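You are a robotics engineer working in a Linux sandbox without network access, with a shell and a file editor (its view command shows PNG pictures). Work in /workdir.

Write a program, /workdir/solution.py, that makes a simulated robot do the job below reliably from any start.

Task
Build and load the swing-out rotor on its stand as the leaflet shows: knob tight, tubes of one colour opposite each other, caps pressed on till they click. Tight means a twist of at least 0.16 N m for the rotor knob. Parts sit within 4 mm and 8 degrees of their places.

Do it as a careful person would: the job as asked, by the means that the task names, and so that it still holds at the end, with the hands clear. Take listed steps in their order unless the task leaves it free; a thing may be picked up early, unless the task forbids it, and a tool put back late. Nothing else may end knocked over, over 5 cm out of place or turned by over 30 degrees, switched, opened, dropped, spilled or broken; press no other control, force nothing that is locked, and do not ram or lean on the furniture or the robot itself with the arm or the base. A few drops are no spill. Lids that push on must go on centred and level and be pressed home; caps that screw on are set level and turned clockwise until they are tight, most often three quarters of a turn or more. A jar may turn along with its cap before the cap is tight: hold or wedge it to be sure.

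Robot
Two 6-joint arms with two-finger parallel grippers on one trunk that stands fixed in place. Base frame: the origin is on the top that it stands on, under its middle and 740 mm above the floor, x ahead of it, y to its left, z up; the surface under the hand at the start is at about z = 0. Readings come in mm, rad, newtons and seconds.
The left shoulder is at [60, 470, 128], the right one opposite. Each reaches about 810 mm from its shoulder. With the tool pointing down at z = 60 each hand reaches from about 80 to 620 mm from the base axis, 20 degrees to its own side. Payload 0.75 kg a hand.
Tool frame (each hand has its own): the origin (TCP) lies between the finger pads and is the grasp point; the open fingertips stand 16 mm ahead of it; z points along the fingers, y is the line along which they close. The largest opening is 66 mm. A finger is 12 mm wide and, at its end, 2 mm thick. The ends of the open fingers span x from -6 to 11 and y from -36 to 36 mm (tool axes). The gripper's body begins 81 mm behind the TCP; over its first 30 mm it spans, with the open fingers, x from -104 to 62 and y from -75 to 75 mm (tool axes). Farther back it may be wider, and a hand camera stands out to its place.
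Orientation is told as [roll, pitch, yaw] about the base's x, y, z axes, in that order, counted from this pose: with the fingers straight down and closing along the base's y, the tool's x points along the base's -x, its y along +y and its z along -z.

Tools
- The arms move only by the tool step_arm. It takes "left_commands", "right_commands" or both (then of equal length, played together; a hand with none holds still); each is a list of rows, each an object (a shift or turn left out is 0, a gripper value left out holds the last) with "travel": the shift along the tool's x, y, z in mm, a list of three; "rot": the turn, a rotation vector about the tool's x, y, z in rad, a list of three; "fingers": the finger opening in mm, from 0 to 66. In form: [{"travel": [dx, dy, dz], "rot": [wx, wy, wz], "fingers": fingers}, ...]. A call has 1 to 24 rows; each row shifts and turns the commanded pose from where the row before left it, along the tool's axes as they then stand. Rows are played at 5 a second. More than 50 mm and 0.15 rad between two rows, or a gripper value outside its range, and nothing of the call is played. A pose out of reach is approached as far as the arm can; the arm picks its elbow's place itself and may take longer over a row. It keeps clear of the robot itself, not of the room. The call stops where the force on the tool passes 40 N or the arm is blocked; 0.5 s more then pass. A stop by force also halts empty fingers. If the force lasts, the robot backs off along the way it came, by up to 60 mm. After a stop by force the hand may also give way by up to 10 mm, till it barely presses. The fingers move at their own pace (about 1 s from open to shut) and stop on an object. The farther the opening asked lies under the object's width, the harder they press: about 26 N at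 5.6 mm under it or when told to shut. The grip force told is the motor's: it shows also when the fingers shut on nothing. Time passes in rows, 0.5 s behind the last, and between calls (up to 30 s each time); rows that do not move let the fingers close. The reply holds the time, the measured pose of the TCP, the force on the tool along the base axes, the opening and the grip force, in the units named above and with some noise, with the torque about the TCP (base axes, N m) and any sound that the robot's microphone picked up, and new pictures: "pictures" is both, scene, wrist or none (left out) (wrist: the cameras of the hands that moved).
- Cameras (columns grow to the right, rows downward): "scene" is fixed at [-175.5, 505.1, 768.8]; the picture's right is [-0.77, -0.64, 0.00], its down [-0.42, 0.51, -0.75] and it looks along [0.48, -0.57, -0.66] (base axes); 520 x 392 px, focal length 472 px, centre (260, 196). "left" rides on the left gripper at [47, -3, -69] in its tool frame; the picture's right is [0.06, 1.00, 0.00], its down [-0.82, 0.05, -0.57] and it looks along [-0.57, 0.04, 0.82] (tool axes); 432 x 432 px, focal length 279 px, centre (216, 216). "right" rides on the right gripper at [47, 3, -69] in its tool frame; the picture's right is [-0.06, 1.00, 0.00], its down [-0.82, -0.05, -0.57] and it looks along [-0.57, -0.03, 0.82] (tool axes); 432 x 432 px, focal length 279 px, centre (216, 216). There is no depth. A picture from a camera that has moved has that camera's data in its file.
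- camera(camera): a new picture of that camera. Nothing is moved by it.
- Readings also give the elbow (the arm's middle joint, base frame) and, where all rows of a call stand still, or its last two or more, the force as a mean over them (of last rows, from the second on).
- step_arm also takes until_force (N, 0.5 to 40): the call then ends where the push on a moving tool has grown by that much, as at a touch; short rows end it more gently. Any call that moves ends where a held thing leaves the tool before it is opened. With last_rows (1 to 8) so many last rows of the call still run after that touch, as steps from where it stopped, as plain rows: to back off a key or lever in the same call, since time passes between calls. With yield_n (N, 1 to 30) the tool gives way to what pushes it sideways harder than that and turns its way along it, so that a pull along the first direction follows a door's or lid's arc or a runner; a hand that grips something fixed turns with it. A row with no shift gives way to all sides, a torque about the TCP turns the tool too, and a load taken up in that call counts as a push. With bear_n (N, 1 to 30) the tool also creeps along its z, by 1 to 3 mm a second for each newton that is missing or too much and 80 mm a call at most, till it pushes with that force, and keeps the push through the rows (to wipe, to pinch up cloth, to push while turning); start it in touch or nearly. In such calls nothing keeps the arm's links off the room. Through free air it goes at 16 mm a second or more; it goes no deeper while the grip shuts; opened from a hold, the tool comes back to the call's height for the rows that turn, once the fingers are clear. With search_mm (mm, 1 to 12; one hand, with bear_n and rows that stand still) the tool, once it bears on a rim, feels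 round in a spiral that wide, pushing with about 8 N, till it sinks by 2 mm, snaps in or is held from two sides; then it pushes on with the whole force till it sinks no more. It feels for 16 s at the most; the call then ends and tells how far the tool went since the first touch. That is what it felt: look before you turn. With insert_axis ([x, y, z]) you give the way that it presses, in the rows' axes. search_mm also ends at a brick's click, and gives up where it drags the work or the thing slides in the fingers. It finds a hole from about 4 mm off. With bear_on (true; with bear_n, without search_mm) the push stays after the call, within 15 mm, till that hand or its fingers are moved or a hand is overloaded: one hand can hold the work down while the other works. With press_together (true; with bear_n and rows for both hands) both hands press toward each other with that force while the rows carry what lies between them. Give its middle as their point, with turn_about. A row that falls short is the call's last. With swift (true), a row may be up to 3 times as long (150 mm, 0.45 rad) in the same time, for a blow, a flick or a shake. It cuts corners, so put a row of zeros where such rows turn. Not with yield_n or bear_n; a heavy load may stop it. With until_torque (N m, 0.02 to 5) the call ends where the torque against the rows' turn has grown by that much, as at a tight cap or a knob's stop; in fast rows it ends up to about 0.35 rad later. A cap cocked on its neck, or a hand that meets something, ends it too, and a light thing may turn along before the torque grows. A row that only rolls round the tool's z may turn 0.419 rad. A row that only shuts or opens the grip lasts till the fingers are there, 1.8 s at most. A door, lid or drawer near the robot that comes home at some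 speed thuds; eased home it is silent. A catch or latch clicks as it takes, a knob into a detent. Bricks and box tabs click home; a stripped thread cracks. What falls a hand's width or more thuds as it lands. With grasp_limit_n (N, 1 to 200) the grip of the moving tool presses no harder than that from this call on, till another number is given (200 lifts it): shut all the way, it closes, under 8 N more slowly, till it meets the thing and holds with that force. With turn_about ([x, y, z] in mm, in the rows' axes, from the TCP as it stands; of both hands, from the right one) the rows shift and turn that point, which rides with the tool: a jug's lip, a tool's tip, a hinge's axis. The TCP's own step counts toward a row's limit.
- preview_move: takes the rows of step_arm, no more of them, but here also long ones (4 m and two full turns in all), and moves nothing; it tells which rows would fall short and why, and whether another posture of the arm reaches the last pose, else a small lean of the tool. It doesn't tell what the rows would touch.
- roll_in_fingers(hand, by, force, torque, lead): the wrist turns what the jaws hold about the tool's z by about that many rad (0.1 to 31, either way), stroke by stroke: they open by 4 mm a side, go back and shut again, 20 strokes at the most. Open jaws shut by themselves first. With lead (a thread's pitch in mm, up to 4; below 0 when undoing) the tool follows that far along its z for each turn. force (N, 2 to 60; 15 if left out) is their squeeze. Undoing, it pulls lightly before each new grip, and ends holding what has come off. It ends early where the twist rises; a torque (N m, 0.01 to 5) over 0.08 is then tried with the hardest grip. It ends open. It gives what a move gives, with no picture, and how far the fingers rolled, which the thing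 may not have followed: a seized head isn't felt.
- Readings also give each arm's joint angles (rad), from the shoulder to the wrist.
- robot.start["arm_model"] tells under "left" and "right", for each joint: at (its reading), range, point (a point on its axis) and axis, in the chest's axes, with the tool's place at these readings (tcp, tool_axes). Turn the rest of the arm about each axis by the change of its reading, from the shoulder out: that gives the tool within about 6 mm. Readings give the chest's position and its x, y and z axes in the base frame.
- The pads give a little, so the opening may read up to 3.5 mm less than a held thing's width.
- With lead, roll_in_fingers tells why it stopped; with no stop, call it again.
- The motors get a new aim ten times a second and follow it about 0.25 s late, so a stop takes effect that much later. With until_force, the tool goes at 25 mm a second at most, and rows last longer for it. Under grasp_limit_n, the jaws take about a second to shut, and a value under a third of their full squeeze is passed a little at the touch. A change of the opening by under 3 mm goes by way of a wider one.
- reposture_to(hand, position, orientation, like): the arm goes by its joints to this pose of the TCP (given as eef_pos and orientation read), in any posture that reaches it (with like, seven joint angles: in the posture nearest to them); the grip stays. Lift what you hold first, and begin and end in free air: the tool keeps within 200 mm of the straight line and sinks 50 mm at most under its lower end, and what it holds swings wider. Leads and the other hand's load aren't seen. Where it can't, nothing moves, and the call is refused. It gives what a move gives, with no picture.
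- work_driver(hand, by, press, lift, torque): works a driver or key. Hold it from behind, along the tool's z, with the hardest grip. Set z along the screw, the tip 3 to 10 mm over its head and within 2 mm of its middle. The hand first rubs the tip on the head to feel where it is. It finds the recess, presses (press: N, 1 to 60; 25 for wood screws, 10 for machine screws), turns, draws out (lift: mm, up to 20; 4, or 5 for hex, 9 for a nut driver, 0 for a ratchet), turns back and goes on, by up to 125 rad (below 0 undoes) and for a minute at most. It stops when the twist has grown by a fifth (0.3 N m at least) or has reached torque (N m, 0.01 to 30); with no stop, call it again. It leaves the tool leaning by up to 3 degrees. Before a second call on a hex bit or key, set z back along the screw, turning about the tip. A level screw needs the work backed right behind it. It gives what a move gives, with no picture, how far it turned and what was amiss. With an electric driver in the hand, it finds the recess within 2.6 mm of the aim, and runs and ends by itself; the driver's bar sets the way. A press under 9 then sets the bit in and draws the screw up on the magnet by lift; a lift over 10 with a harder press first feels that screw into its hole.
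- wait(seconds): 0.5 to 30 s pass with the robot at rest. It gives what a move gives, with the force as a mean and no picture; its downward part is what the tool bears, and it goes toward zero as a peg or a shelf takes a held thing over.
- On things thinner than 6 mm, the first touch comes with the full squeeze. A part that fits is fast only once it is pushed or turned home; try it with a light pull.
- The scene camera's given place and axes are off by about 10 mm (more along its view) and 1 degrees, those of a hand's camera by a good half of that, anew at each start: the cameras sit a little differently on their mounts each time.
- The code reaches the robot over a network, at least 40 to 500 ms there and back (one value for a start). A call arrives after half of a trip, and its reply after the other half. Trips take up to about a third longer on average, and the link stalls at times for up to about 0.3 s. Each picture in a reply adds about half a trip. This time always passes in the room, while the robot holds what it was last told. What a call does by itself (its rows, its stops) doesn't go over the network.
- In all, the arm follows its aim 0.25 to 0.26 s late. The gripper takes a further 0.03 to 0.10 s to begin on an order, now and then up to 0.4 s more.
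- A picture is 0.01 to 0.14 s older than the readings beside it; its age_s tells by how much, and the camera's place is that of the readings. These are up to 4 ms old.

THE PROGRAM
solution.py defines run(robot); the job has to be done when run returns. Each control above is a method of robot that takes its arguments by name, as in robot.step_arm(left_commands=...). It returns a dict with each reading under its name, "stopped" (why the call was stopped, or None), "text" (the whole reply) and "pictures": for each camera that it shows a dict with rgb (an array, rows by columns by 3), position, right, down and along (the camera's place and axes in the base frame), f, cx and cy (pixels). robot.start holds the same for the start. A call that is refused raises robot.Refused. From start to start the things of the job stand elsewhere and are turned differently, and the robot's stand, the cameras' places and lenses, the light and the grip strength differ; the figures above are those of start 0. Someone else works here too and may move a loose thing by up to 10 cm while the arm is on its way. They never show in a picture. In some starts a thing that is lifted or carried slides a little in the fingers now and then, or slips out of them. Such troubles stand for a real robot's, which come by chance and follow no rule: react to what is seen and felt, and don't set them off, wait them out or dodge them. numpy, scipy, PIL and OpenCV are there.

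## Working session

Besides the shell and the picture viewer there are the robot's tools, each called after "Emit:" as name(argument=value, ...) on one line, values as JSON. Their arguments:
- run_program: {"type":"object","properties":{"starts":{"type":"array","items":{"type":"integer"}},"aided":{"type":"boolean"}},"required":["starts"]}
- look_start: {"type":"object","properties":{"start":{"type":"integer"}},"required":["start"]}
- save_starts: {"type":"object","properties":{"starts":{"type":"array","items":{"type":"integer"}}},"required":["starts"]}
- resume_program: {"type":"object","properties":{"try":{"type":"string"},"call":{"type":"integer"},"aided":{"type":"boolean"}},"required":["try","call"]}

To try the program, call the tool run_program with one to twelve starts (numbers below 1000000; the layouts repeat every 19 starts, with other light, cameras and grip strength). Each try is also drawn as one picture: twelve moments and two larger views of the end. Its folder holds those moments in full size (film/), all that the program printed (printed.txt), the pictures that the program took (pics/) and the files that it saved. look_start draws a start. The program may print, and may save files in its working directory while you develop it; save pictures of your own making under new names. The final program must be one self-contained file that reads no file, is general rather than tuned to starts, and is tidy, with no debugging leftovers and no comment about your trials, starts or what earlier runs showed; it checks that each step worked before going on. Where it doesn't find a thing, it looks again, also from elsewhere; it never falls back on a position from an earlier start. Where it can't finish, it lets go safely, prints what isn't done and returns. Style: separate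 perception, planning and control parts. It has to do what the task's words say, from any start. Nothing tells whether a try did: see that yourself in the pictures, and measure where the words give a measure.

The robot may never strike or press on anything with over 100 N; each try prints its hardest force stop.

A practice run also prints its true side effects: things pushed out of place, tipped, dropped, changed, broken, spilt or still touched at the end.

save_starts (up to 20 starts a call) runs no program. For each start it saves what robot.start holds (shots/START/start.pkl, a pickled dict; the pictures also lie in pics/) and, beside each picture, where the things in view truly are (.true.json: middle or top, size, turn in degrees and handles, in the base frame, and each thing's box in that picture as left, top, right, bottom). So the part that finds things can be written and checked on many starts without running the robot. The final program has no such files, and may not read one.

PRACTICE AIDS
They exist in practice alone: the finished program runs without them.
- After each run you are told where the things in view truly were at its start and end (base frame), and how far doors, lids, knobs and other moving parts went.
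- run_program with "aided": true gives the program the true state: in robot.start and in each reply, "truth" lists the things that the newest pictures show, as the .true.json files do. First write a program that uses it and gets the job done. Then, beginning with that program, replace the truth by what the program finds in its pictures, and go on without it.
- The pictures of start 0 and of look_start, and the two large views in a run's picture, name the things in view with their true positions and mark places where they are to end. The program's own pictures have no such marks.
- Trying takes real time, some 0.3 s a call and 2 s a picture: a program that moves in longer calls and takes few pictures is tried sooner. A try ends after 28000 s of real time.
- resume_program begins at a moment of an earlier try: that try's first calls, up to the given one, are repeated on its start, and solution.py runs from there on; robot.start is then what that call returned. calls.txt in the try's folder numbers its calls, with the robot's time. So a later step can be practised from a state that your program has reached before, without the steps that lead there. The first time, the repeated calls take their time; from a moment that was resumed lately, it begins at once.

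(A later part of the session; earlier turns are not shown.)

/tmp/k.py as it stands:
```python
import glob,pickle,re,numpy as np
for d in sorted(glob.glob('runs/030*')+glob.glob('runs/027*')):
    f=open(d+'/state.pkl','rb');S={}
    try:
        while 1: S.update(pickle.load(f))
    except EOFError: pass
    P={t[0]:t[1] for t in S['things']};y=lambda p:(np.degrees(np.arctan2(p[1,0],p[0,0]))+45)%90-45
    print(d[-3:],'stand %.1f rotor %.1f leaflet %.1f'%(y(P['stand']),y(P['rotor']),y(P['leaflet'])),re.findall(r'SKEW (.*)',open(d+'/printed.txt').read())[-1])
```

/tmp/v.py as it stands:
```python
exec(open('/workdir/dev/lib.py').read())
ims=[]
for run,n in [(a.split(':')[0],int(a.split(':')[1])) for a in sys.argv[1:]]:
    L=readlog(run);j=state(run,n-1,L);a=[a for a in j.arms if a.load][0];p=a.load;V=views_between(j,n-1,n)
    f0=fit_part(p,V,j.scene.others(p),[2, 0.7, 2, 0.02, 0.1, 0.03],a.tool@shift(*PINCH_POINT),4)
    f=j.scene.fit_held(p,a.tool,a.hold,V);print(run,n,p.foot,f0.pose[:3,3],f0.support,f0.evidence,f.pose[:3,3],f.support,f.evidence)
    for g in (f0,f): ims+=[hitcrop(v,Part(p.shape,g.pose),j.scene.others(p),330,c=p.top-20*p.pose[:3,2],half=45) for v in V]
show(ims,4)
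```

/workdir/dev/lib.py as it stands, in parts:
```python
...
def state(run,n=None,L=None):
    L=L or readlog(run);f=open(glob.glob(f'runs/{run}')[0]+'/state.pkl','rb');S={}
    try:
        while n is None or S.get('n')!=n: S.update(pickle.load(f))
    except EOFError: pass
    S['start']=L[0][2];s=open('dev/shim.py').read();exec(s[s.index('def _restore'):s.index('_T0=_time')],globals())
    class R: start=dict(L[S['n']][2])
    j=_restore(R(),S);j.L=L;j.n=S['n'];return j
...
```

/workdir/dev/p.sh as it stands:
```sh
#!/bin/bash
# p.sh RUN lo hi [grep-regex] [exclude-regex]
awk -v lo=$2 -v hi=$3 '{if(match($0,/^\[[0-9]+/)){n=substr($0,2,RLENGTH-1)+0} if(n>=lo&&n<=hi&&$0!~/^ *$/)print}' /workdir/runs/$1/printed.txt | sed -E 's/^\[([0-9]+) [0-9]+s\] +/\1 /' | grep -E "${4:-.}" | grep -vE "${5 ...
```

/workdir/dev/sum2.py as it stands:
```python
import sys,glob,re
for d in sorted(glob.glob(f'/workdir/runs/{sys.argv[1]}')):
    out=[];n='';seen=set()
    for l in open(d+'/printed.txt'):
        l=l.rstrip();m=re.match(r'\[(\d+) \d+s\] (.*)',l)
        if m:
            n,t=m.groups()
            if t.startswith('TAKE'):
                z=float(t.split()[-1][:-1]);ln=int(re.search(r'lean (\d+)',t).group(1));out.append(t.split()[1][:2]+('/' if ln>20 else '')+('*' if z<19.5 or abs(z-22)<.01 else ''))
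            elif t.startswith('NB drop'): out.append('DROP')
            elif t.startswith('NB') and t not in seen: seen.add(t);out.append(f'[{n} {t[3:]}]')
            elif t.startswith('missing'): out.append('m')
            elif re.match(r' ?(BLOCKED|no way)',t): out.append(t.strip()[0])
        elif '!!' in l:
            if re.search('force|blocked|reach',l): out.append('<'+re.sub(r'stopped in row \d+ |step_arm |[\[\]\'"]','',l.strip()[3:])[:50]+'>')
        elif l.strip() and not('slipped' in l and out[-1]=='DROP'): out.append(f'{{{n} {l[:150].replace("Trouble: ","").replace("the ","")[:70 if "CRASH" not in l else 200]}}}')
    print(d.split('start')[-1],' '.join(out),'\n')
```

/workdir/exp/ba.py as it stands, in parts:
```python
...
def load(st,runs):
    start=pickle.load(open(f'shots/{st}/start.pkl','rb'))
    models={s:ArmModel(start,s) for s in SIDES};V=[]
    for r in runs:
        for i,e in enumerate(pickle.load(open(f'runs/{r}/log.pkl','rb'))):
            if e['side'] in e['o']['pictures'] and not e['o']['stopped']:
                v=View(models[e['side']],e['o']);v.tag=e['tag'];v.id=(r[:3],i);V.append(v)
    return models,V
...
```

Emit:
run_program(starts=[138,139,140,141,142,143,144,145,146,147], aided=true)

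```text
start 138: the program ran to its end; ended at 1372 s after 661 calls; force stops 0; side effects: none; picture: runs/031_start138/film.png
truly, at the start (base frame, mm): rotor middle [350.0, 176.0, 19.0], turned 83.0 degrees; brass collar middle [132.0, -323.0, 6.0], turned -74.0 degrees; rotor bucket middle [382.0, -253.0, 45.0], turned -30.0 degrees; tube adapter middle [216.0, -54.0, 50.0], turned 23.0 degrees; red sample tube middle [136.0, 146.0, 65.0], turned -59.0 degrees; rotor bucket middle [196.0, -143.0, 45.0], turned 96.0 degrees; tube adapter middle [615.0, -384.0, 50.0], turned 15.0 degrees; blue sample tube middle [179.0, 74.0, 65.0], turned -59.0 degrees; rotor bucket middle [410.0, -349.0, 45.0], turned -85.0 degrees; tube adapter middle [62.0, -274.0, 50.0], turned 126.0 degrees; red sample tube middle [158.0, 110.0, 65.0], turned -59.0 degrees; rotor bucket middle [359.0, 3.0, 45.0], turned 105.0 degrees; tube adapter middle [497.0, -363.0, 50.0], turned 98.0 degrees; blue sample tube middle [201.0, 38.0, 65.0], turned -59.0 degrees; rotor knob middle [334.0, -362.0, 14.0], turned -71.0 degrees; bucket cap middle [204.0, -345.0, 28.0], turned -96.0 degrees
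truly, at the end (base frame, mm): rotor middle [347.0, -90.0, 95.0], turned -180.0 degrees; brass collar middle [347.0, -90.0, 120.0], turned 174.0 degrees; rotor bucket middle [419.0, -90.0, 65.0], turned 0.0 degrees; tube adapter middle [348.0, -162.0, 74.0], turned -6.0 degrees; red sample tube middle [345.0, -18.0, 90.0], turned -3.0 degrees; rotor bucket middle [346.0, -18.0, 65.0], turned -90.0 degrees; tube adapter middle [418.0, -90.0, 74.0], turned -35.0 degrees; blue sample tube middle [417.0, -91.0, 90.0], turned -87.0 degrees; rotor bucket middle [275.0, -92.0, 65.0], turned -1.0 degrees; tube adapter middle [346.0, -18.0, 74.0], turned -43.0 degrees; red sample tube middle [347.0, -163.0, 90.0], turned -91.0 degrees; rotor bucket middle [348.0, -162.0, 65.0], turned 91.0 degrees; tube adapter middle [274.0, -92.0, 74.0], turned 144.0 degrees; blue sample tube middle [274.0, -93.0, 90.0], turned -76.0 degrees; rotor knob middle [347.0, -90.0, 140.0], turned 85.0 degrees; bucket cap middle [419.0, -90.0, 130.0], turned -158.0 degrees

start 139: the program ran to its end; ended at 1484 s after 712 calls; force stops 0; side effects: none; picture: runs/031_start139/film.png
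truly, at the start (base frame, mm): rotor middle [406.0, 133.0, 19.0], turned 92.0 degrees; brass collar middle [384.0, -398.0, 6.0], turned -62.0 degrees; rotor bucket middle [142.0, -136.0, 45.0], turned 50.0 degrees; tube adapter middle [211.0, -552.0, 50.0], turned -6.0 degrees; red sample tube middle [216.0, 147.0, 65.0], turned -128.0 degrees; rotor bucket middle [372.0, -61.0, 45.0], turned -134.0 degrees; tube adapter middle [162.0, -224.0, 50.0], turned 107.0 degrees; blue sample tube middle [165.0, 81.0, 65.0], turned -128.0 degrees; rotor bucket middle [423.0, -219.0, 45.0], turned -96.0 degrees; tube adapter middle [305.0, -27.0, 50.0], turned -7.0 degrees; red sample tube middle [191.0, 114.0, 65.0], turned -128.0 degrees; rotor bucket middle [249.0, -207.0, 45.0], turned 172.0 degrees; tube adapter middle [370.0, -472.0, 50.0], turned -137.0 degrees; blue sample tube middle [139.0, 48.0, 65.0], turned -128.0 degrees; rotor knob middle [451.0, -321.0, 14.0], turned -173.0 degrees; bucket cap middle [610.0, -402.0, 28.0], turned -75.0 degrees
truly, at the end (base frame, mm): rotor middle [397.0, -140.0, 95.0], turned 1.0 degrees; brass collar middle [397.0, -140.0, 120.0], turned 70.0 degrees; rotor bucket middle [396.0, -68.0, 65.0], turned 92.0 degrees; tube adapter middle [325.0, -141.0, 74.0], turned 116.0 degrees; red sample tube middle [395.0, -70.0, 90.0], turned -141.0 degrees; rotor bucket middle [325.0, -140.0, 65.0], turned 1.0 degrees; tube adapter middle [395.0, -69.0, 74.0], turned -9.0 degrees; blue sample tube middle [325.0, -142.0, 90.0], turned -143.0 degrees; rotor bucket middle [469.0, -139.0, 65.0], turned 179.0 degrees; tube adapter middle [469.0, -140.0, 74.0], turned -42.0 degrees; red sample tube middle [396.0, -212.0, 90.0], turned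 -157.0 degrees; rotor bucket middle [396.0, -212.0, 65.0], turned 92.0 degrees; tube adapter middle [396.0, -212.0, 74.0], turned 128.0 degrees; blue sample tube middle [468.0, -140.0, 90.0], turned -144.0 degrees; rotor knob middle [397.0, -140.0, 140.0], turned 23.0 degrees; bucket cap middle [396.0, -68.0, 130.0], turned -29.0 degrees

start 140: the program ran to its end; ended at 2269 s after 1072 calls; force stops 0; side effects: none; picture: runs/031_start140/film.png
truly, at the start (base frame, mm): rotor middle [431.0, 236.0, 19.0], turned 95.0 degrees; brass collar middle [334.0, -6.0, 6.0], turned 40.0 degrees; rotor bucket middle [142.0, -167.0, 45.0], turned -123.0 degrees; tube adapter middle [224.0, -232.0, 50.0], turned 33.0 degrees; red sample tube middle [208.0, 242.0, 65.0], turned -60.0 degrees; rotor bucket middle [217.0, 42.0, 45.0], turned -34.0 degrees; tube adapter middle [395.0, -244.0, 50.0], turned -138.0 degrees; blue sample tube middle [250.0, 169.0, 65.0], turned -60.0 degrees; rotor bucket middle [271.0, -99.0, 45.0], turned -74.0 degrees; tube adapter middle [350.0, -164.0, 50.0], turned -28.0 degrees; red sample tube middle [229.0, 206.0, 65.0], turned -60.0 degrees; rotor bucket middle [232.0, -169.0, 45.0], turned 97.0 degrees; tube adapter middle [318.0, -321.0, 50.0], turned 163.0 degrees; blue sample tube middle [271.0, 133.0, 65.0], turned -60.0 degrees; rotor knob middle [407.0, 25.0, 14.0], turned 123.0 degrees; bucket cap middle [291.0, -463.0, 28.0], turned 21.0 degrees
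truly, at the end (base frame, mm): rotor middle [347.0, -90.0, 95.0], turned -180.0 degrees; brass collar middle [347.0, -90.0, 120.0], turned -93.0 degrees; rotor bucket middle [419.0, -89.0, 65.0], turned 179.0 degrees; tube adapter middle [348.0, -17.0, 74.0], turned -15.0 degrees; red sample tube middle [348.0, -16.0, 90.0], turned -132.0 degrees; rotor bucket middle [348.0, -17.0, 65.0], turned -90.0 degrees; tube adapter middle [419.0, -90.0, 74.0], turned 116.0 degrees; blue sample tube middle [275.0, -88.0, 90.0], turned -151.0 degrees; rotor bucket middle [275.0, -90.0, 65.0], turned -179.0 degrees; tube adapter middle [275.0, -89.0, 74.0], turned -15.0 degrees; red sample tube middle [348.0, -163.0, 90.0], turned -91.0 degrees; rotor bucket middle [347.0, -161.0, 65.0], turned 90.0 degrees; tube adapter middle [347.0, -162.0, 74.0], turned 85.0 degrees; blue sample tube middle [419.0, -91.0, 90.0], turned -134.0 degrees; rotor knob middle [347.0, -90.0, 140.0], turned -179.0 degrees; bucket cap middle [275.0, -90.0, 130.0], turned -160.0 degrees

start 141: the program ran to its end; ended at 1617 s after 676 calls; force stops 0; side effects: none; picture: runs/031_start141/film.png
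truly, at the start (base frame, mm): rotor middle [289.0, 91.0, 19.0], turned 84.0 degrees; brass collar middle [226.0, -40.0, 6.0], turned -3.0 degrees; rotor bucket middle [374.0, -89.0, 45.0], turned -108.0 degrees; tube adapter middle [242.0, -288.0, 50.0], turned 25.0 degrees; red sample tube middle [48.0, 194.0, 65.0], turned -55.0 degrees; rotor bucket middle [115.0, -24.0, 45.0], turned 96.0 degrees; tube adapter middle [236.0, -409.0, 50.0], turned -151.0 degrees; blue sample tube middle [96.0, 125.0, 65.0], turned -55.0 degrees; rotor bucket middle [120.0, -267.0, 45.0], turned -129.0 degrees; tube adapter middle [218.0, -201.0, 50.0], turned 13.0 degrees; red sample tube middle [72.0, 160.0, 65.0], turned -55.0 degrees; rotor bucket middle [329.0, -299.0, 45.0], turned 31.0 degrees; tube adapter middle [230.0, -487.0, 50.0], turned -125.0 degrees; blue sample tube middle [120.0, 91.0, 65.0], turned -55.0 degrees; rotor knob middle [36.0, -89.0, 14.0], turned -5.0 degrees; bucket cap middle [478.0, -347.0, 28.0], turned 156.0 degrees
truly, at the end (base frame, mm): rotor middle [297.0, -90.0, 95.0], turned 90.0 degrees; brass collar middle [297.0, -90.0, 120.0], turned 174.0 degrees; rotor bucket middle [297.0, -162.0, 65.0], turned 91.0 degrees; tube adapter middle [225.0, -90.0, 74.0], turned -178.0 degrees; red sample tube middle [296.0, -17.0, 90.0], turned -115.0 degrees; rotor bucket middle [368.0, -90.0, 65.0], turned 179.0 degrees; tube adapter middle [297.0, -17.0, 74.0], turned 129.0 degrees; blue sample tube middle [225.0, -91.0, 90.0], turned -67.0 degrees; rotor bucket middle [296.0, -17.0, 65.0], turned -90.0 degrees; tube adapter middle [296.0, -162.0, 74.0], turned 153.0 degrees; red sample tube middle [295.0, -162.0, 90.0], turned -52.0 degrees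; rotor bucket middle [225.0, -90.0, 65.0], turned 0.0 degrees; tube adapter middle [368.0, -91.0, 74.0], turned 8.0 degrees; blue sample tube middle [368.0, -91.0, 90.0], turned -83.0 degrees; rotor knob middle [297.0, -90.0, 140.0], turned -138.0 degrees; bucket cap middle [296.0, -17.0, 130.0], turned 110.0 degrees

start 142: the program ran to its end; ended at 1594 s after 683 calls; force stops 0; side effects: none; picture: runs/031_start142/film.png
truly, at the start (base frame, mm): rotor middle [372.0, 141.0, 19.0], turned -5.0 degrees; brass collar middle [246.0, -101.0, 6.0], turned -109.0 degrees; rotor bucket middle [544.0, -528.0, 45.0], turned -70.0 degrees; tube adapter middle [267.0, -515.0, 50.0], turned -10.0 degrees; red sample tube middle [191.0, 116.0, 65.0], turned -114.0 degrees; rotor bucket middle [339.0, -28.0, 45.0], turned 31.0 degrees; tube adapter middle [68.0, -291.0, 50.0], turned -19.0 degrees; blue sample tube middle [157.0, 39.0, 65.0], turned -114.0 degrees; rotor bucket middle [335.0, -198.0, 45.0], turned 22.0 degrees; tube adapter middle [175.0, -354.0, 14.0], turned 104.0 degrees; red sample tube middle [174.0, 78.0, 65.0], turned -114.0 degrees; rotor bucket middle [371.0, -367.0, 45.0], turned -96.0 degrees; tube adapter middle [182.0, -413.0, 50.0], turned -144.0 degrees; blue sample tube middle [140.0, 1.0, 65.0], turned -114.0 degrees; rotor knob middle [454.0, -67.0, 14.0], turned -106.0 degrees; bucket cap middle [416.0, -536.0, 28.0], turned 56.0 degrees
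truly, at the end (base frame, mm): rotor middle [397.0, -140.0, 95.0], turned -89.0 degrees; brass collar middle [397.0, -140.0, 120.0], turned -153.0 degrees; rotor bucket middle [326.0, -141.0, 65.0], turned 2.0 degrees; tube adapter middle [398.0, -212.0, 74.0], turned -72.0 degrees; red sample tube middle [395.0, -67.0, 90.0], turned -144.0 degrees; rotor bucket middle [398.0, -213.0, 65.0], turned 91.0 degrees; tube adapter middle [395.0, -67.0, 74.0], turned -166.0 degrees; blue sample tube middle [325.0, -142.0, 90.0], turned -121.0 degrees; rotor bucket middle [470.0, -137.0, 65.0], turned -179.0 degrees; tube adapter middle [470.0, -137.0, 74.0], turned 121.0 degrees; red sample tube middle [398.0, -213.0, 90.0], turned -145.0 degrees; rotor bucket middle [395.0, -68.0, 65.0], turned 91.0 degrees; tube adapter middle [325.0, -141.0, 74.0], turned 27.0 degrees; blue sample tube middle [469.0, -136.0, 90.0], turned -150.0 degrees; rotor knob middle [397.0, -140.0, 140.0], turned 20.0 degrees; bucket cap middle [326.0, -141.0, 130.0], turned -58.0 degrees

start 143: the program ran to its end; ended at 1433 s after 633 calls; force stops 0; side effects: none; picture: runs/031_start143/film.png
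truly, at the start (base frame, mm): rotor middle [414.0, 173.0, 19.0], turned -88.0 degrees; brass collar middle [308.0, -6.0, 6.0], turned 4.0 degrees; rotor bucket middle [406.0, -6.0, 45.0], turned -35.0 degrees; tube adapter middle [222.0, -97.0, 50.0], turned 141.0 degrees; red sample tube middle [282.0, 202.0, 65.0], turned -119.0 degrees; rotor bucket middle [448.0, -346.0, 45.0], turned -117.0 degrees; tube adapter middle [231.0, -238.0, 50.0], turned 0.0 degrees; blue sample tube middle [241.0, 129.0, 65.0], turned -119.0 degrees; rotor bucket middle [379.0, -195.0, 45.0], turned -147.0 degrees; tube adapter middle [279.0, -375.0, 50.0], turned -8.0 degrees; red sample tube middle [262.0, 166.0, 65.0], turned -119.0 degrees; rotor bucket middle [441.0, -438.0, 45.0], turned 63.0 degrees; tube adapter middle [292.0, -282.0, 50.0], turned 168.0 degrees; blue sample tube middle [220.0, 93.0, 65.0], turned -119.0 degrees; rotor knob middle [474.0, -254.0, 14.0], turned 166.0 degrees; bucket cap middle [147.0, -281.0, 28.0], turned -73.0 degrees
truly, at the end (base frame, mm): rotor middle [397.0, -90.0, 95.0], turned 0.0 degrees; brass collar middle [397.0, -90.0, 120.0], turned 113.0 degrees; rotor bucket middle [396.0, -162.0, 65.0], turned 90.0 degrees; tube adapter middle [397.0, -17.0, 74.0], turned -140.0 degrees; red sample tube middle [397.0, -15.0, 90.0], turned 136.0 degrees; rotor bucket middle [397.0, -17.0, 65.0], turned -90.0 degrees; tube adapter middle [324.0, -92.0, 74.0], turned 124.0 degrees; blue sample tube middle [468.0, -87.0, 90.0], turned -135.0 degrees; rotor bucket middle [469.0, -88.0, 65.0], turned 179.0 degrees; tube adapter middle [469.0, -88.0, 74.0], turned 85.0 degrees; red sample tube middle [396.0, -162.0, 90.0], turned 152.0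 degrees; rotor bucket middle [325.0, -92.0, 65.0], turned 180.0 degrees; tube adapter middle [396.0, -163.0, 74.0], turned 49.0 degrees; blue sample tube middle [324.0, -93.0, 90.0], turned -129.0 degrees; rotor knob middle [397.0, -90.0, 140.0], turned -69.0 degrees; bucket cap middle [397.0, -17.0, 130.0], turned 17.0 degrees

start 144: the program ran to its end; ended at 1528 s after 682 calls; force stops 0; side effects: none; picture: runs/031_start144/film.png
truly, at the start (base frame, mm): rotor middle [410.0, 159.0, 19.0], turned -173.0 degrees; brass collar middle [262.0, -56.0, 6.0], turned -100.0 degrees; rotor bucket middle [169.0, -46.0, 45.0], turned 101.0 degrees; tube adapter middle [628.0, -386.0, 50.0], turned -107.0 degrees; red sample tube middle [263.0, 162.0, 65.0], turned -90.0 degrees; rotor bucket middle [329.0, -323.0, 45.0], turned -54.0 degrees; tube adapter middle [405.0, -349.0, 50.0], turned -19.0 degrees; blue sample tube middle [263.0, 78.0, 65.0], turned -90.0 degrees; rotor bucket middle [433.0, -30.0, 45.0], turned -154.0 degrees; tube adapter middle [389.0, -449.0, 50.0], turned 75.0 degrees; red sample tube middle [263.0, 120.0, 65.0], turned -90.0 degrees; rotor bucket middle [428.0, -210.0, 45.0], turned -136.0 degrees; tube adapter middle [209.0, -439.0, 50.0], turned 108.0 degrees; blue sample tube middle [263.0, 36.0, 65.0], turned -90.0 degrees; rotor knob middle [165.0, 61.0, 14.0], turned -60.0 degrees; bucket cap middle [299.0, -244.0, 28.0], turned -9.0 degrees
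truly, at the end (base frame, mm): rotor middle [397.0, -140.0, 95.0], turned -89.0 degrees; brass collar middle [397.0, -140.0, 120.0], turned -70.0 degrees; rotor bucket middle [469.0, -139.0, 65.0], turned -178.0 degrees; tube adapter middle [470.0, -139.0, 74.0], turned -135.0 degrees; red sample tube middle [395.0, -68.0, 90.0], turned -153.0 degrees; rotor bucket middle [399.0, -212.0, 65.0], turned -89.0 degrees; tube adapter middle [399.0, -213.0, 74.0], turned 132.0 degrees; blue sample tube middle [470.0, -139.0, 90.0], turned -117.0 degrees; rotor bucket middle [325.0, -140.0, 65.0], turned 2.0 degrees; tube adapter middle [325.0, -140.0, 74.0], turned 140.0 degrees; red sample tube middle [399.0, -214.0, 90.0], turned -121.0 degrees; rotor bucket middle [396.0, -68.0, 65.0], turned 92.0 degrees; tube adapter middle [396.0, -68.0, 74.0], turned 44.0 degrees; blue sample tube middle [325.0, -139.0, 90.0], turned -86.0 degrees; rotor knob middle [397.0, -140.0, 140.0], turned -22.0 degrees; bucket cap middle [396.0, -68.0, 130.0], turned -116.0 degrees

start 145: the program ran to its end; ended at 1454 s after 712 calls; force stops 0; side effects: none; picture: runs/031_start145/film.png
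truly, at the start (base frame, mm): rotor middle [414.0, 132.0, 19.0], turned -92.0 degrees; brass collar middle [137.0, 214.0, 6.0], turned 61.0 degrees; rotor bucket middle [374.0, -27.0, 45.0], turned 120.0 degrees; tube adapter middle [183.0, -57.0, 50.0], turned 108.0 degrees; red sample tube middle [265.0, 177.0, 65.0], turned -84.0 degrees; rotor bucket middle [394.0, -322.0, 45.0], turned 0.0 degrees; tube adapter middle [295.0, -241.0, 50.0], turned -154.0 degrees; blue sample tube middle [274.0, 93.0, 65.0], turned -84.0 degrees; rotor bucket middle [229.0, -455.0, 45.0], turned 168.0 degrees; tube adapter middle [181.0, -540.0, 50.0], turned -21.0 degrees; red sample tube middle [269.0, 135.0, 65.0], turned -84.0 degrees; rotor bucket middle [141.0, -255.0, 45.0], turned 30.0 degrees; tube adapter middle [212.0, -341.0, 50.0], turned -151.0 degrees; blue sample tube middle [279.0, 51.0, 65.0], turned -84.0 degrees; rotor knob middle [288.0, -126.0, 14.0], turned -14.0 degrees; bucket cap middle [356.0, -438.0, 28.0], turned -91.0 degrees
truly, at the end (base frame, mm): rotor middle [397.0, -140.0, 95.0], turned -179.0 degrees; brass collar middle [397.0, -140.0, 120.0], turned 66.0 degrees; rotor bucket middle [397.0, -68.0, 65.0], turned 90.0 degrees; tube adapter middle [397.0, -67.0, 74.0], turned 59.0 degrees; red sample tube middle [398.0, -66.0, 90.0], turned -143.0 degrees; rotor bucket middle [325.0, -141.0, 65.0], turned 179.0 degrees; tube adapter middle [398.0, -213.0, 74.0], turned -25.0 degrees; blue sample tube middle [468.0, -141.0, 90.0], turned -113.0 degrees; rotor bucket middle [398.0, -212.0, 65.0], turned 92.0 degrees; tube adapter middle [469.0, -140.0, 74.0], turned 161.0 degrees; red sample tube middle [399.0, -213.0, 90.0], turned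 -112.0 degrees; rotor bucket middle [469.0, -139.0, 65.0], turned -178.0 degrees; tube adapter middle [324.0, -141.0, 74.0], turned -28.0 degrees; blue sample tube middle [323.0, -141.0, 90.0], turned -79.0 degrees; rotor knob middle [397.0, -140.0, 140.0], turned 123.0 degrees; bucket cap middle [398.0, -212.0, 130.0], turned 77.0 degrees

start 146: the program ran to its end; ended at 1479 s after 728 calls; force stops 0; side effects: none; picture: runs/031_start146/film.png
truly, at the start (base frame, mm): rotor middle [424.0, 33.0, 19.0], turned -92.0 degrees; brass collar middle [386.0, -263.0, 6.0], turned -43.0 degrees; rotor bucket middle [472.0, -231.0, 45.0], turned 93.0 degrees; tube adapter middle [265.0, -298.0, 50.0], turned 29.0 degrees; red sample tube middle [235.0, 109.0, 65.0], turned -80.0 degrees; rotor bucket middle [118.0, -138.0, 45.0], turned 173.0 degrees; tube adapter middle [343.0, -468.0, 50.0], turned -14.0 degrees; blue sample tube middle [250.0, 26.0, 65.0], turned -80.0 degrees; rotor bucket middle [224.0, -481.0, 45.0], turned -124.0 degrees; tube adapter middle [564.0, -546.0, 50.0], turned 114.0 degrees; red sample tube middle [243.0, 68.0, 65.0], turned -80.0 degrees; rotor bucket middle [324.0, -355.0, 45.0], turned -92.0 degrees; tube adapter middle [461.0, -318.0, 50.0], turned 62.0 degrees; blue sample tube middle [257.0, -15.0, 65.0], turned -80.0 degrees; rotor knob middle [288.0, -197.0, 14.0], turned -139.0 degrees; bucket cap middle [345.0, -576.0, 28.0], turned 42.0 degrees
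truly, at the end (base frame, mm): rotor middle [397.0, -190.0, 95.0], turned -89.0 degrees; brass collar middle [397.0, -190.0, 120.0], turned -51.0 degrees; rotor bucket middle [397.0, -261.0, 65.0], turned 90.0 degrees; tube adapter middle [326.0, -192.0, 74.0], turned 140.0 degrees; red sample tube middle [398.0, -262.0, 90.0], turned -125.0 degrees; rotor bucket middle [397.0, -118.0, 65.0], turned 91.0 degrees; tube adapter middle [397.0, -262.0, 74.0], turned -103.0 degrees; blue sample tube middle [326.0, -192.0, 90.0], turned -89.0 degrees; rotor bucket middle [325.0, -191.0, 65.0], turned 1.0 degrees; tube adapter middle [396.0, -118.0, 74.0], turned -76.0 degrees; red sample tube middle [397.0, -119.0, 90.0], turned -108.0 degrees; rotor bucket middle [469.0, -188.0, 65.0], turned -179.0 degrees; tube adapter middle [469.0, -187.0, 74.0], turned 91.0 degrees; blue sample tube middle [468.0, -187.0, 90.0], turned -110.0 degrees; rotor knob middle [397.0, -190.0, 140.0], turned 157.0 degrees; bucket cap middle [397.0, -262.0, 130.0], turned 133.0 degrees

start 147: the program ran to its end; ended at 1452 s after 735 calls; force stops 0; side effects: none; picture: runs/031_start147/film.png
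truly, at the start (base frame, mm): rotor middle [353.0, 148.0, 19.0], turned -85.0 degrees; brass collar middle [290.0, -2.0, 6.0], turned -98.0 degrees; rotor bucket middle [104.0, -96.0, 45.0], turned 143.0 degrees; tube adapter middle [264.0, -77.0, 50.0], turned 7.0 degrees; red sample tube middle [114.0, 176.0, 65.0], turned -57.0 degrees; rotor bucket middle [223.0, -435.0, 45.0], turned 14.0 degrees; tube adapter middle [356.0, -412.0, 50.0], turned -148.0 degrees; blue sample tube middle [160.0, 106.0, 65.0], turned -57.0 degrees; rotor bucket middle [53.0, -290.0, 45.0], turned -51.0 degrees; tube adapter middle [414.0, -131.0, 50.0], turned -37.0 degrees; red sample tube middle [137.0, 141.0, 65.0], turned -57.0 degrees; rotor bucket middle [419.0, -353.0, 45.0], turned -175.0 degrees; tube adapter middle [411.0, -56.0, 50.0], turned 111.0 degrees; blue sample tube middle [183.0, 70.0, 65.0], turned -57.0 degrees; rotor knob middle [273.0, -188.0, 14.0], turned 122.0 degrees; bucket cap middle [353.0, -175.0, 28.0], turned -7.0 degrees
truly, at the end (base frame, mm): rotor middle [347.0, -90.0, 95.0], turned -179.0 degrees; brass collar middle [347.0, -90.0, 120.0], turned -157.0 degrees; rotor bucket middle [347.0, -18.0, 65.0], turned -89.0 degrees; tube adapter middle [347.0, -18.0, 74.0], turned -137.0 degrees; red sample tube middle [348.0, -19.0, 90.0], turned -116.0 degrees; rotor bucket middle [348.0, -162.0, 65.0], turned -90.0 degrees; tube adapter middle [348.0, -163.0, 74.0], turned 122.0 degrees; blue sample tube middle [419.0, -88.0, 90.0], turned -103.0 degrees; rotor bucket middle [419.0, -88.0, 65.0], turned 179.0 degrees; tube adapter middle [275.0, -90.0, 74.0], turned -24.0 degrees; red sample tube middle [348.0, -163.0, 90.0], turned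 -101.0 degrees; rotor bucket middle [275.0, -89.0, 65.0], turned -1.0 degrees; tube adapter middle [420.0, -88.0, 74.0], turned -54.0 degrees; blue sample tube middle [274.0, -89.0, 90.0], turned -72.0 degrees; rotor knob middle [347.0, -90.0, 140.0], turned -4.0 degrees; bucket cap middle [275.0, -89.0, 130.0], turned 22.0 degrees
```

```bash
cd /workdir; python3 dev/sum2.py '031*' | grep -v '^ *$' | sed 's/{[0-9]* The rotor is built and loaded.}/OK/'; OMP_NUM_THREADS=1 python3 dev/endoff.py '031*'; sed -i "s/runs\/030\*')+glob.glob('runs\/027\*'/runs\/031*'/" /tmp/k.py; python3 /tmp/k.py
```

```text
138 bu* ro ca* co kn bu bu bu bu ad ad ad ad re bl bl re ca ca ca ca OK {660 real 1870 cpu 289 MB 297} 
139 bu* bu* ca* ro co kn bu bu bu B B B B B bu ad ad ad ad re bl bl re ca ca ca ca OK {710 real 1950 cpu 309 MB 297} 
140 ad* bu* kn* {128 knob slipped out of fingers} co* ro co {266 fingers missed collar} co kn/* kn/* {405 knob slipped out of fingers} kn/* kn/* kn/* kn bu bu bu bu ad ad n ad ad re re bl re bl ca ca ca ca OK {1070 real 2493 cpu 491 MB 302} 
141 bu* ca* co* ro [143 lined up badly (1.6 -4.0 -18.9)] co B kn bu bu bu bu ad ad ad ad re bl bl re ca ca ca ca OK {674 real 1938 cpu 293 MB 296} 
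142 m bu* bu* kn* ro co kn bu bu bu bu ad/ ad ad ad bl re [490 lined up badly (3.6 -2.0 -19.5)] bl re ca ca ca ca OK {681 real 2042 cpu 339 MB 466} 
143 bu* bu* ro co kn bu bu bu bu ad ad ad ad re bl bl re ca ca ca ca OK {631 real 1810 cpu 281 MB 298} 
144 bu* bu* ro B B B co kn bu bu bu bu ad ad ad ad re bl bl re ca ca ca ca OK {680 real 1894 cpu 295 MB 300} 
145 bu* ca* [107 lined up badly (2.6 3.7 -22.0)] kn* ro co kn bu bu bu bu ad ad ad ad re bl re bl ca ca ca ca ca ca OK {710 real 1938 cpu 321 MB 300} 
146 bu* kn* co* ro co kn bu bu bu bu ad ad ad ad bl re re bl ca ca ca {592 cap is not where it was} ca ca OK {726 real 1873 cpu 299 MB 296} 
147 ad* ad* ad* ca* co* ro co [216 lined up badly (1.2 4.1 -22.5)] kn* kn bu bu bu bu ad ad ad ad re B bl bl re ca ca ca ca OK {733 real 1874 cpu 313 MB 299} 
031_start138 yaw 0.0 tang b [0 1 2 1] a [0 1 2 1] t [-1  2  3  0] rad t [-2  0  1  1] max 3.2
031_start139 yaw 1.0 tang b [ 1  1  0 -1] a [ 0  2  1 -1] t [ 0  2  2 -1] rad t [-1 -2  0  0] max 2.8
031_start140 yaw 0.0 tang b [ 1 -1  0  0] a [ 0 -1 -1  0] t [-1 -1 -2  1] rad t [0 2 0 1] max 2.2
031_start141 yaw 0.0 tang b [0 1 0 0] a [-1  0  0 -1] t [-1  1  1 -2] rad t [-1  1  0  0] max 2.0
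031_start142 yaw 1.0 tang b [3 2 1 1] a [3 2 1 1] t [4 2 2 1] rad t [0 1 0 1] max 4.0
031_start143 yaw 0.0 tang b [ 2  0  2 -1] a [ 2  0  2 -1] t [ 3  0  3 -1] rad t [-1  3  1  0] max 3.2
031_start144 yaw 1.0 tang b [1 1 0 2] a [1 1 0 2] t [ 1  2 -1  2] rad t [1 0 0 2] max 2.8
031_start145 yaw 1.0 tang b [1 0 1 1] a [0 0 1 1] t [-1 -1  1  2] rad t [-1  2  2  1] max 2.2
031_start146 yaw 1.0 tang b [2 0 1 0] a [3 1 2 0] t [3 0 2 1] rad t [-1 -1 -1  0] max 3.2
031_start147 yaw 1.0 tang b [ 2  0 -1  1] a [2 0 0 1] t [ 2 -1 -1  1] rad t [ 0 -1  1  1] max 2.2
rms [[0.47, 1.18], [0.69, 1.29], [1.14, 1.72]]
138 stand 0.4 rotor 0.5 leaflet 0.2 (0.9 -0.0 0.2 -0.6)
139 stand -0.1 rotor 0.5 leaflet 2.9 (-0.3 -0.0 0.6 0.8)
140 stand -0.1 rotor -0.1 leaflet -0.2 (-0.6 0.1 0.6 -0.4)
141 stand 0.4 rotor -0.2 leaflet 0.2 (0.5 -0.6 0.5 -0.5)
142 stand 1.3 rotor 1.1 leaflet 2.1 (-0.8 -0.6 0.6 0.3)
143 stand 0.5 rotor 0.6 leaflet 0.3 (1.0 -0.8 0.9 -0.3)
144 stand 0.8 rotor 2.3 leaflet 0.8 (0.5 1.1 0.4 1.4)
145 stand 1.1 rotor 1.4 leaflet 2.2 (-0.5 0.4 -0.1 -0.1)
146 stand 0.5 rotor 1.1 leaflet -0.1 (-0.5 0.7 -0.3 0.6)
147 stand 0.2 rotor 0.5 leaflet 0.0 (-0.6 0.6 -0.2 0.7)
```

```bash
cd /workdir; cat > /tmp/k2.py <<'E'
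import glob,pickle,re,numpy as np
A=[]
for d in sorted(glob.glob('runs/03*')+glob.glob('runs/02[2357]*')):
    f=open(d+'/state.pkl','rb');Y=[];y=lambda p:(np.degrees(np.arctan2(p[1,0],p[0,0]))+45)%90-45
    try:
        while 1: Y.append([round(y(t[1]),2) for t in pickle.load(f)['things'] if t[0]=='stand'][0])
    except EOFError: pass
    A.append((Y[0],Y[-1]))
A=np.array(A);print(A.T.round(1).tolist(),A.mean(0),A.std(0))
E
python3 /tmp/k2.py; dev/p.sh 031_start144 120 215 'moved|BLOCK|held|SETTLE r|seat st|TAKE ro' | head -60
```

```text
[[-0.4, -0.1, 0.2, 0.4, 0.8, 0.3, -0.4, 0.2, 0.6, 0.1, 0.2, 0.0, 0.0, -0.4, 0.6, 0.9, -0.8, 0.3, -0.2, -0.1, -0.2, 0.6, 0.4, -0.6, -0.2, 0.1, 0.3, -0.3, 0.1, 0.2, 0.4, 0.2, 1.0, 0.2, 0.3, -0.0, -0.3, 0.4, -0.2, -0.1, 0.5, 1.4, 0.4, 0.6, 1.0, 0.6, 0.3], [-0.3, -0.2, 0.0, 0.6, 0.8, 0.3, -0.6, 0.2, 0.6, -0.0, 0.3, 0.0, -0.1, -0.1, 0.7, 1.0, -0.8, 0.1, -0.1, -0.0, -0.2, 0.8, 0.5, -0.6, -0.1, 0.2, 0.3, -0.2, 0.2, 0.2, 0.5, 0.2, 0.6, 0.6, 0.4, 0.2, -0.4, 0.4, -0.2, -0.1, 0.4, 1.3, 0.5, 0.8, 1.1, 0.5, 0.2]] [0.19510638 0.21787234] [0.43721981 0.43757035]
130 held (-0.4 -0.6 0.3 0.2 -0.1 0.2) 0.77 286 38.40
130 seat stand (-0.1 -0.3 -0.0 0.0 0.0 0.1) 0.78 50
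131 moved 144.10 (-1.6 1.8 -10.0 0.8 1.0 0.2) F [7.6, -18.0, -2.3]
132 moved 115.10 (1.6 2.0 -3.6 0.5 0.1 0.5) F [8.8, -16.4, -3.2]
133 moved 152.10 (-2.0 1.3 1.5 -0.1 0.3 -0.4) F [-6.1, 14.8, -7.6]
134 moved 144.10 (-0.8 0.4 -3.2 0.3 0.4 -0.2) F [-1.7, 5.8, -4.6]
135 moved 115.10 (0.8 -1.1 -0.0 -0.1 -0.1 0.2) F [8.5, -16.6, -2.6]
136 moved 152.10 (-0.6 -0.4 0.7 0.2 -0.1 0.0) F [-7.2, 14.6, -8.0]
137 moved 144.10 (-0.3 0.7 1.1 -0.0 -0.2 -0.6) F [7.9, -17.9, -0.7]
138 moved 115.10 (1.8 0.1 -0.4 0.0 0.0 0.3) F [7.5, -15.5, -2.8]
139 moved 152.10 (-1.0 0.6 1.4 -0.1 0.1 0.2) F [-7.2, 13.9, -8.5]
140 moved 100.10 (1.2 -1.8 9.4 -1.0 -0.3 0.1) F [3.7, -7.9, 3.5]
140 BLOCKED
141 moved 152.10 (-0.3 -0.5 -0.9 -0.1 0.0 -0.3) F [-7.3, 13.7, -7.7]
144 held (0.3 0.4 -0.2 0.0 1.0 -0.0) 0.74 283 38.40
144 seat stand (0.2 -0.2 0.0 0.0 0.0 0.1) 0.77 57
145 moved 144.20 (0.8 0.7 -0.7 -0.1 0.0 0.3) F [8.7, -17.3, -1.6]
146 moved 115.20 (1.3 -1.2 0.1 -0.2 -0.1 0.2) F [7.4, -13.4, -3.8]
147 moved 152.20 (-0.9 0.7 -0.4 0.1 -0.1 -0.3) F [-7.0, 14.1, -8.6]
148 moved 144.20 (-0.1 0.0 2.4 0.2 -0.2 -0.2) F [-2.1, 4.9, -7.7]
149 moved 115.20 (0.5 -0.7 -0.3 -0.1 -0.0 0.3) F [7.8, -15.0, -3.1]
150 moved 100.20 (1.1 -0.5 8.9 -0.8 -0.3 0.3) F [4.7, -10.2, -1.7]
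150 BLOCKED
151 moved 152.20 (0.2 -0.7 -1.7 -0.1 0.2 -0.1) F [-6.8, 14.2, -8.0]
154 held (0.2 0.4 -0.2 -0.2 0.1 -0.2) 0.71 280 38.40
154 seat stand (-0.1 0.1 0.0 0.0 0.0 -0.1) 0.81 72
155 moved 144.20 (0.5 -0.4 -6.1 0.3 0.0 -0.2) F [4.6, -8.5, -4.2]
156 moved 115.20 (-0.4 0.3 -3.3 0.5 0.1 0.1) F [8.9, -15.6, -2.6]
157 moved 100.20 (0.6 -0.4 9.8 -0.7 -0.1 0.1) F [4.4, -10.0, 0.3]
157 BLOCKED
158 moved 152.20 (-0.8 0.4 -3.1 -0.0 0.2 -0.0) F [-6.3, 14.8, -7.3]
161 held (-0.3 -0.3 0.5 0.2 0.0 0.3) 0.73 284 38.40
161 seat stand (-0.1 -0.2 0.0 0.0 0.0 0.1) 0.73 57
162 moved 144.20 (-0.7 -1.1 -0.8 0.0 0.3 -0.1) F [8.1, -17.4, -1.3]
163 moved 115.20 (-0.0 0.1 0.0 -0.2 0.1 0.0) F [6.7, -13.7, -3.2]
164 moved 100.20 (1.2 0.6 -0.5 -0.1 0.1 0.3) F [0.5, -1.8, -1.8]
165 moved 92.20 (1.3 0.5 -2.0 0.2 -0.4 -0.2) F [1.3, -3.0, -1.4]
166 moved 76.20 (1.3 -0.3 1.2 -0.2 -0.4 0.0) F [1.1, -1.0, -0.6]
168 held (0.2 -0.4 -0.2 0.1 0.1 -0.0) 0.77 237 38.40
173 seat stand (0.5 0.2 -0.1 0.0 0.0 -0.0) 0.61 51
173 SETTLE rotor (-0.3 -0.1 -0.2) 0.17 0.77 406
186 held (0.0 -0.1 -1.6 0.1 0.1 0.0) 0.71 73 30.50
187 moved 146.50 (-0.1 -1.0 -0.4 0.1 -0.1 -0.2) F [1.7, 0.4, 2.0]
188 moved 138.50 (-0.3 -0.9 -0.7 -0.1 0.1 0.0) F [0.3, 0.3, 1.7]
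189 moved 130.50 (0.1 0.1 -0.6 -0.2 0.1 -0.1) F [0.5, -0.7, 1.8]
190 moved 123.50 (0.2 1.0 -0.4 -0.2 0.0 -0.0) F [2.3, 2.1, 1.5]
191 moved 114.50 (0.2 0.6 3.4 -0.1 -0.1 -0.0) F [0.9, 0.9, 1.0]
193 held (0.1 0.0 0.5 0.1 0.9 -0.0) 0.78 65 30.50
210 held (-0.7 -0.0 0.5 -0.1 -1.5 0.0) 0.67 69 36.40
211 moved 147.10 (-0.6 0.4 0.6 0.4 -0.0 -0.2) F [6.6, 5.9, 0.7]
212 moved 139.60 (-1.3 -0.4 1.2 -0.0 -0.1 0.0) F [-1.1, -1.6, 0.3]
213 moved 155.10 (-1.2 -0.2 -0.6 -0.2 0.2 0.5) F [-4.3, -4.2, -3.3]
214 moved 147.10 (0.0 0.3 0.8 0.1 -0.1 0.1) F [1.9, 2.5, 2.7]
215 moved 139.60 (0.2 -0.3 0.8 0.1 -0.1 0.0) F [0.9, 1.4, 2.0]
```

```bash
cd /workdir; n=$(grep -m1 BLOCKED runs/031_start139/printed.txt | sed -E 's/\[([0-9]+).*/\1/'); dev/p.sh 031_start139 $((n-18)) $((n+55)) 'moved|BLOCK|held|SETTLE|TAKE|seat' | head -64 | cut -c1-90
```

```text
301 seat rotor (0.3 0.0 -0.1 -0.0 0.0 0.0) 0.80 291
301 SETTLE bucket (0.0 0.2 0.3) 0.46 0.80 175
301 TAKE bucket (249.4 -206.6 45.2) lean 0 right tilt 0 cost 1.41 to (398.6 -212.2 20.2)
313 held (-0.5 0.4 -1.1 -0.2 -0.2 -0.6) 0.80 160 36.30
313 seat rotor (0.2 0.2 -0.1 -0.0 -0.0 0.1) 0.84 310
314 moved 107.10 (0.4 -0.2 1.1 0.0 -0.3 -0.2) F [1.1, -0.3, 0.7]
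315 moved 99.10 (-0.1 0.1 -1.0 -0.0 0.0 0.0) F [0.7, 1.5, 1.9]
316 moved 84.10 (0.4 0.5 0.0 0.0 -0.1 0.1) F [-0.6, 1.5, 0.3]
317 moved 36.10 (-0.4 0.4 0.7 0.1 -0.1 0.2) F [0.7, 0.7, 1.5]
318 moved 20.10 (2.7 2.8 10.6 1.0 -1.0 0.0) F [-0.3, 0.9, 14.0]
318 BLOCKED
319 moved 115.10 (0.3 1.0 0.4 0.4 -0.1 -0.0) F [0.6, 0.8, -3.7]
322 held (-2.2 0.6 -0.5 -0.5 -1.7 -2.6) 0.78 158 36.20
322 seat rotor (-0.1 0.4 0.1 -0.0 0.0 1.3) 0.83 304
323 moved 107.30 (-0.7 0.6 0.6 0.1 0.1 0.2) F [-5.0, -4.2, -3.3]
324 moved 99.30 (0.5 0.2 0.1 0.1 0.1 -0.1) F [-0.1, 0.5, 0.9]
325 moved 84.30 (-0.2 0.2 -0.3 0.2 0.1 -0.1) F [1.7, 0.2, 1.1]
326 moved 36.30 (0.1 0.8 -0.2 -0.1 -0.2 0.3) F [0.0, 0.0, 1.4]
327 moved 20.30 (3.3 1.0 10.2 0.8 -1.0 -0.2) F [-1.0, -1.6, 15.9]
327 BLOCKED
328 moved 115.30 (-1.2 -0.4 0.3 0.3 -0.0 0.1) F [-1.0, -2.0, -3.6]
331 held (0.1 -0.1 0.4 0.1 0.1 -2.3) 0.77 162 36.20
331 seat rotor (-0.4 0.0 -0.1 -0.0 0.0 1.8) 0.83 303
332 moved 107.20 (-0.0 0.6 -0.6 0.2 -0.3 0.1) F [-0.4, 0.6, 0.5]
333 moved 99.20 (0.5 -1.0 0.3 0.0 -0.0 0.0) F [-0.9, 0.7, 0.4]
334 moved 84.20 (0.2 -0.2 -0.3 0.0 -0.0 0.0) F [1.2, -0.8, 1.1]
335 moved 36.20 (-0.5 -0.1 -0.0 -0.1 0.3 -0.0) F [0.5, 0.5, 1.8]
336 moved 20.20 (1.1 0.3 10.0 0.3 -0.5 -0.2) F [-1.4, -2.6, 16.1]
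336 BLOCKED
337 moved 115.20 (-0.5 0.3 0.7 0.1 -0.1 0.1) F [0.3, -0.3, -2.7]
340 held (0.3 -0.1 -0.0 -0.0 0.2 4.1) 0.76 159 36.20
340 seat rotor (-0.1 0.1 0.1 -0.0 -0.0 0.3) 0.84 305
341 moved 107.20 (0.9 0.6 2.7 -0.0 -0.2 -0.0) F [0.4, -0.9, 0.2]
342 moved 99.20 (-0.3 0.3 -2.0 -0.0 -0.1 0.2) F [2.0, 1.9, 1.1]
343 moved 84.20 (-0.3 0.1 -1.1 -0.0 0.1 0.2) F [0.4, 1.0, 2.1]
344 moved 36.20 (0.3 -0.1 0.4 0.1 -0.0 -0.0) F [0.0, 0.3, 1.0]
345 moved 20.20 (1.4 0.2 10.9 0.5 -0.5 -0.7) F [-3.0, -1.7, 17.3]
345 BLOCKED
346 moved 115.20 (-0.1 -0.9 0.1 -0.0 0.1 -0.1) F [0.0, 0.1, -3.3]
349 held (-0.1 0.0 0.5 -0.1 0.2 0.1) 0.79 155 36.20
349 seat rotor (0.0 -0.1 -0.1 -0.0 -0.0 -0.0) 0.85 306
350 moved 107.20 (-0.2 0.2 -0.6 0.1 0.0 0.1) F [1.5, -0.4, 1.2]
351 moved 99.20 (-0.4 0.3 0.4 0.2 0.0 0.2) F [0.9, -0.3, 1.0]
352 moved 84.20 (-0.5 0.2 0.2 0.2 -0.1 0.1) F [0.3, -0.7, 0.1]
353 moved 36.20 (-0.2 0.5 0.0 0.0 0.1 -0.0) F [0.0, -0.3, 0.7]
354 moved 20.20 (0.2 1.1 10.0 0.4 -0.3 -0.1) F [-3.4, -2.9, 17.2]
354 BLOCKED
355 moved 115.20 (1.0 -0.7 3.0 0.1 -0.1 0.2) F [-0.3, 0.9, -3.5]
358 held (-4.6 0.5 -0.6 0.6 -4.0 -11.8) 0.81 153 36.20
358 seat rotor (-0.0 -0.2 0.0 -0.0 -0.0 0.0) 0.84 308
362 held (0.2 -0.3 0.1 0.1 0.1 0.2) 0.82 141 36.20
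363 moved 107.20 (0.3 -0.8 -1.0 -0.2 0.2 -0.1) F [6.6, 5.1, 0.0]
364 moved 99.20 (0.3 -0.9 -0.8 0.0 -0.1 0.1) F [6.4, 4.3, -0.6]
365 moved 84.20 (-0.7 -0.6 -0.6 0.0 0.2 0.0) F [0.2, 0.1, 0.7]
366 moved 36.20 (-1.1 -1.1 -0.5 -0.2 0.4 0.0) F [0.6, 0.0, 2.2]
367 moved 20.20 (-1.3 0.8 1.4 0.0 0.2 -0.0) F [0.5, 0.2, 6.1]
369 held (1.3 0.1 0.2 0.1 0.9 -0.7) 0.80 92 36.20
```

```bash
cd /workdir; sed -i 's/c=p.top-20\*p.pose\[:3,2\],half=45/c=p.top-25*p.pose[:3,2],half=45/; s/for g in (f0,f)/for g in (f,)/' /tmp/v.py; OMP_NUM_THREADS=1 python3 /tmp/v.py 031_start139:313 031_start139:322 031_start139:349 031_start139:358; grep -n "pin_evidence" -r src; grep -n "def pin_evidence" -A16 src/45_search.py
```

```text
031_start139 313 [ 398.27 -213.22  115.91] [ 398.74 -212.85  116.81] 0.7936579502291554 161 [ 398.74 -212.81  117.01] 0.7920864266731967 161
031_start139 322 [ 399.59 -212.76  115.06] [ 401.75 -212.37  115.5 ] 0.7783271228907371 158 [ 401.83 -212.24  115.58] 0.7811895292964247 158
031_start139 349 [ 402.21 -211.46  114.43] [ 402.24 -211.49  113.96] 0.7933829885159087 156 [ 402.29 -211.45  113.92] 0.7945189690500484 156
031_start139 358 [ 402.05 -212.03  116.06] [ 404.72 -211.95  115.91] 0.6633973637177389 157 [ 406.66 -211.42  116.55] 0.8156798268015213 153
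src/45_search.py:130:def pin_evidence(part, views, others):
src/45_search.py:160:        merits = [pin_evidence(Part(shape, pose), views, others) + 2 * pose[:, 0] @ fit.pose[:, 0] for pose in spins]
src/45_search.py:186:END_EVIDENCE = {ADAPTER: bore_evidence, BUCKET: pin_evidence, CAP: rim_evidence}
130:def pin_evidence(part, views, others):
131-    """How much the views speak for a bucket's pins being where its pose puts them."""
132-    total = 0.0
133-    for view in views:
134-        points, pixels, normals = visible_outline(BUCKET, part.pose, view, in_the_way(part, others, view))
135-        on_pins = norm(apply(inverse(part.pose), points)[:, :2]) > 20
136-        if on_pins.any():
137-            total += np.sum(edge_offsets(view, pixels[on_pins], normals[on_pins], 1.0, boldness=1.0)[1] - 0.35)
138-    return total
139-
140-
141-def fit_leaning(tube, rack, views, others, level):
142-    """Fits a tube whose lid has been found, and which leans in the nearest hole of the rack."""
143-    holes = apply(rack.pose, RACK_HOLES + RACK.height * UP)
144-    axis = unit(tube.top - holes[norm(holes - tube.top).argmin()])
145-    guess = swung(tube.pose, tube.top, np.cross(tube.pose[:3, 2], axis))
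146-    return fit_resting(Part(tube.shape, guess), views, others, 3, level)
```

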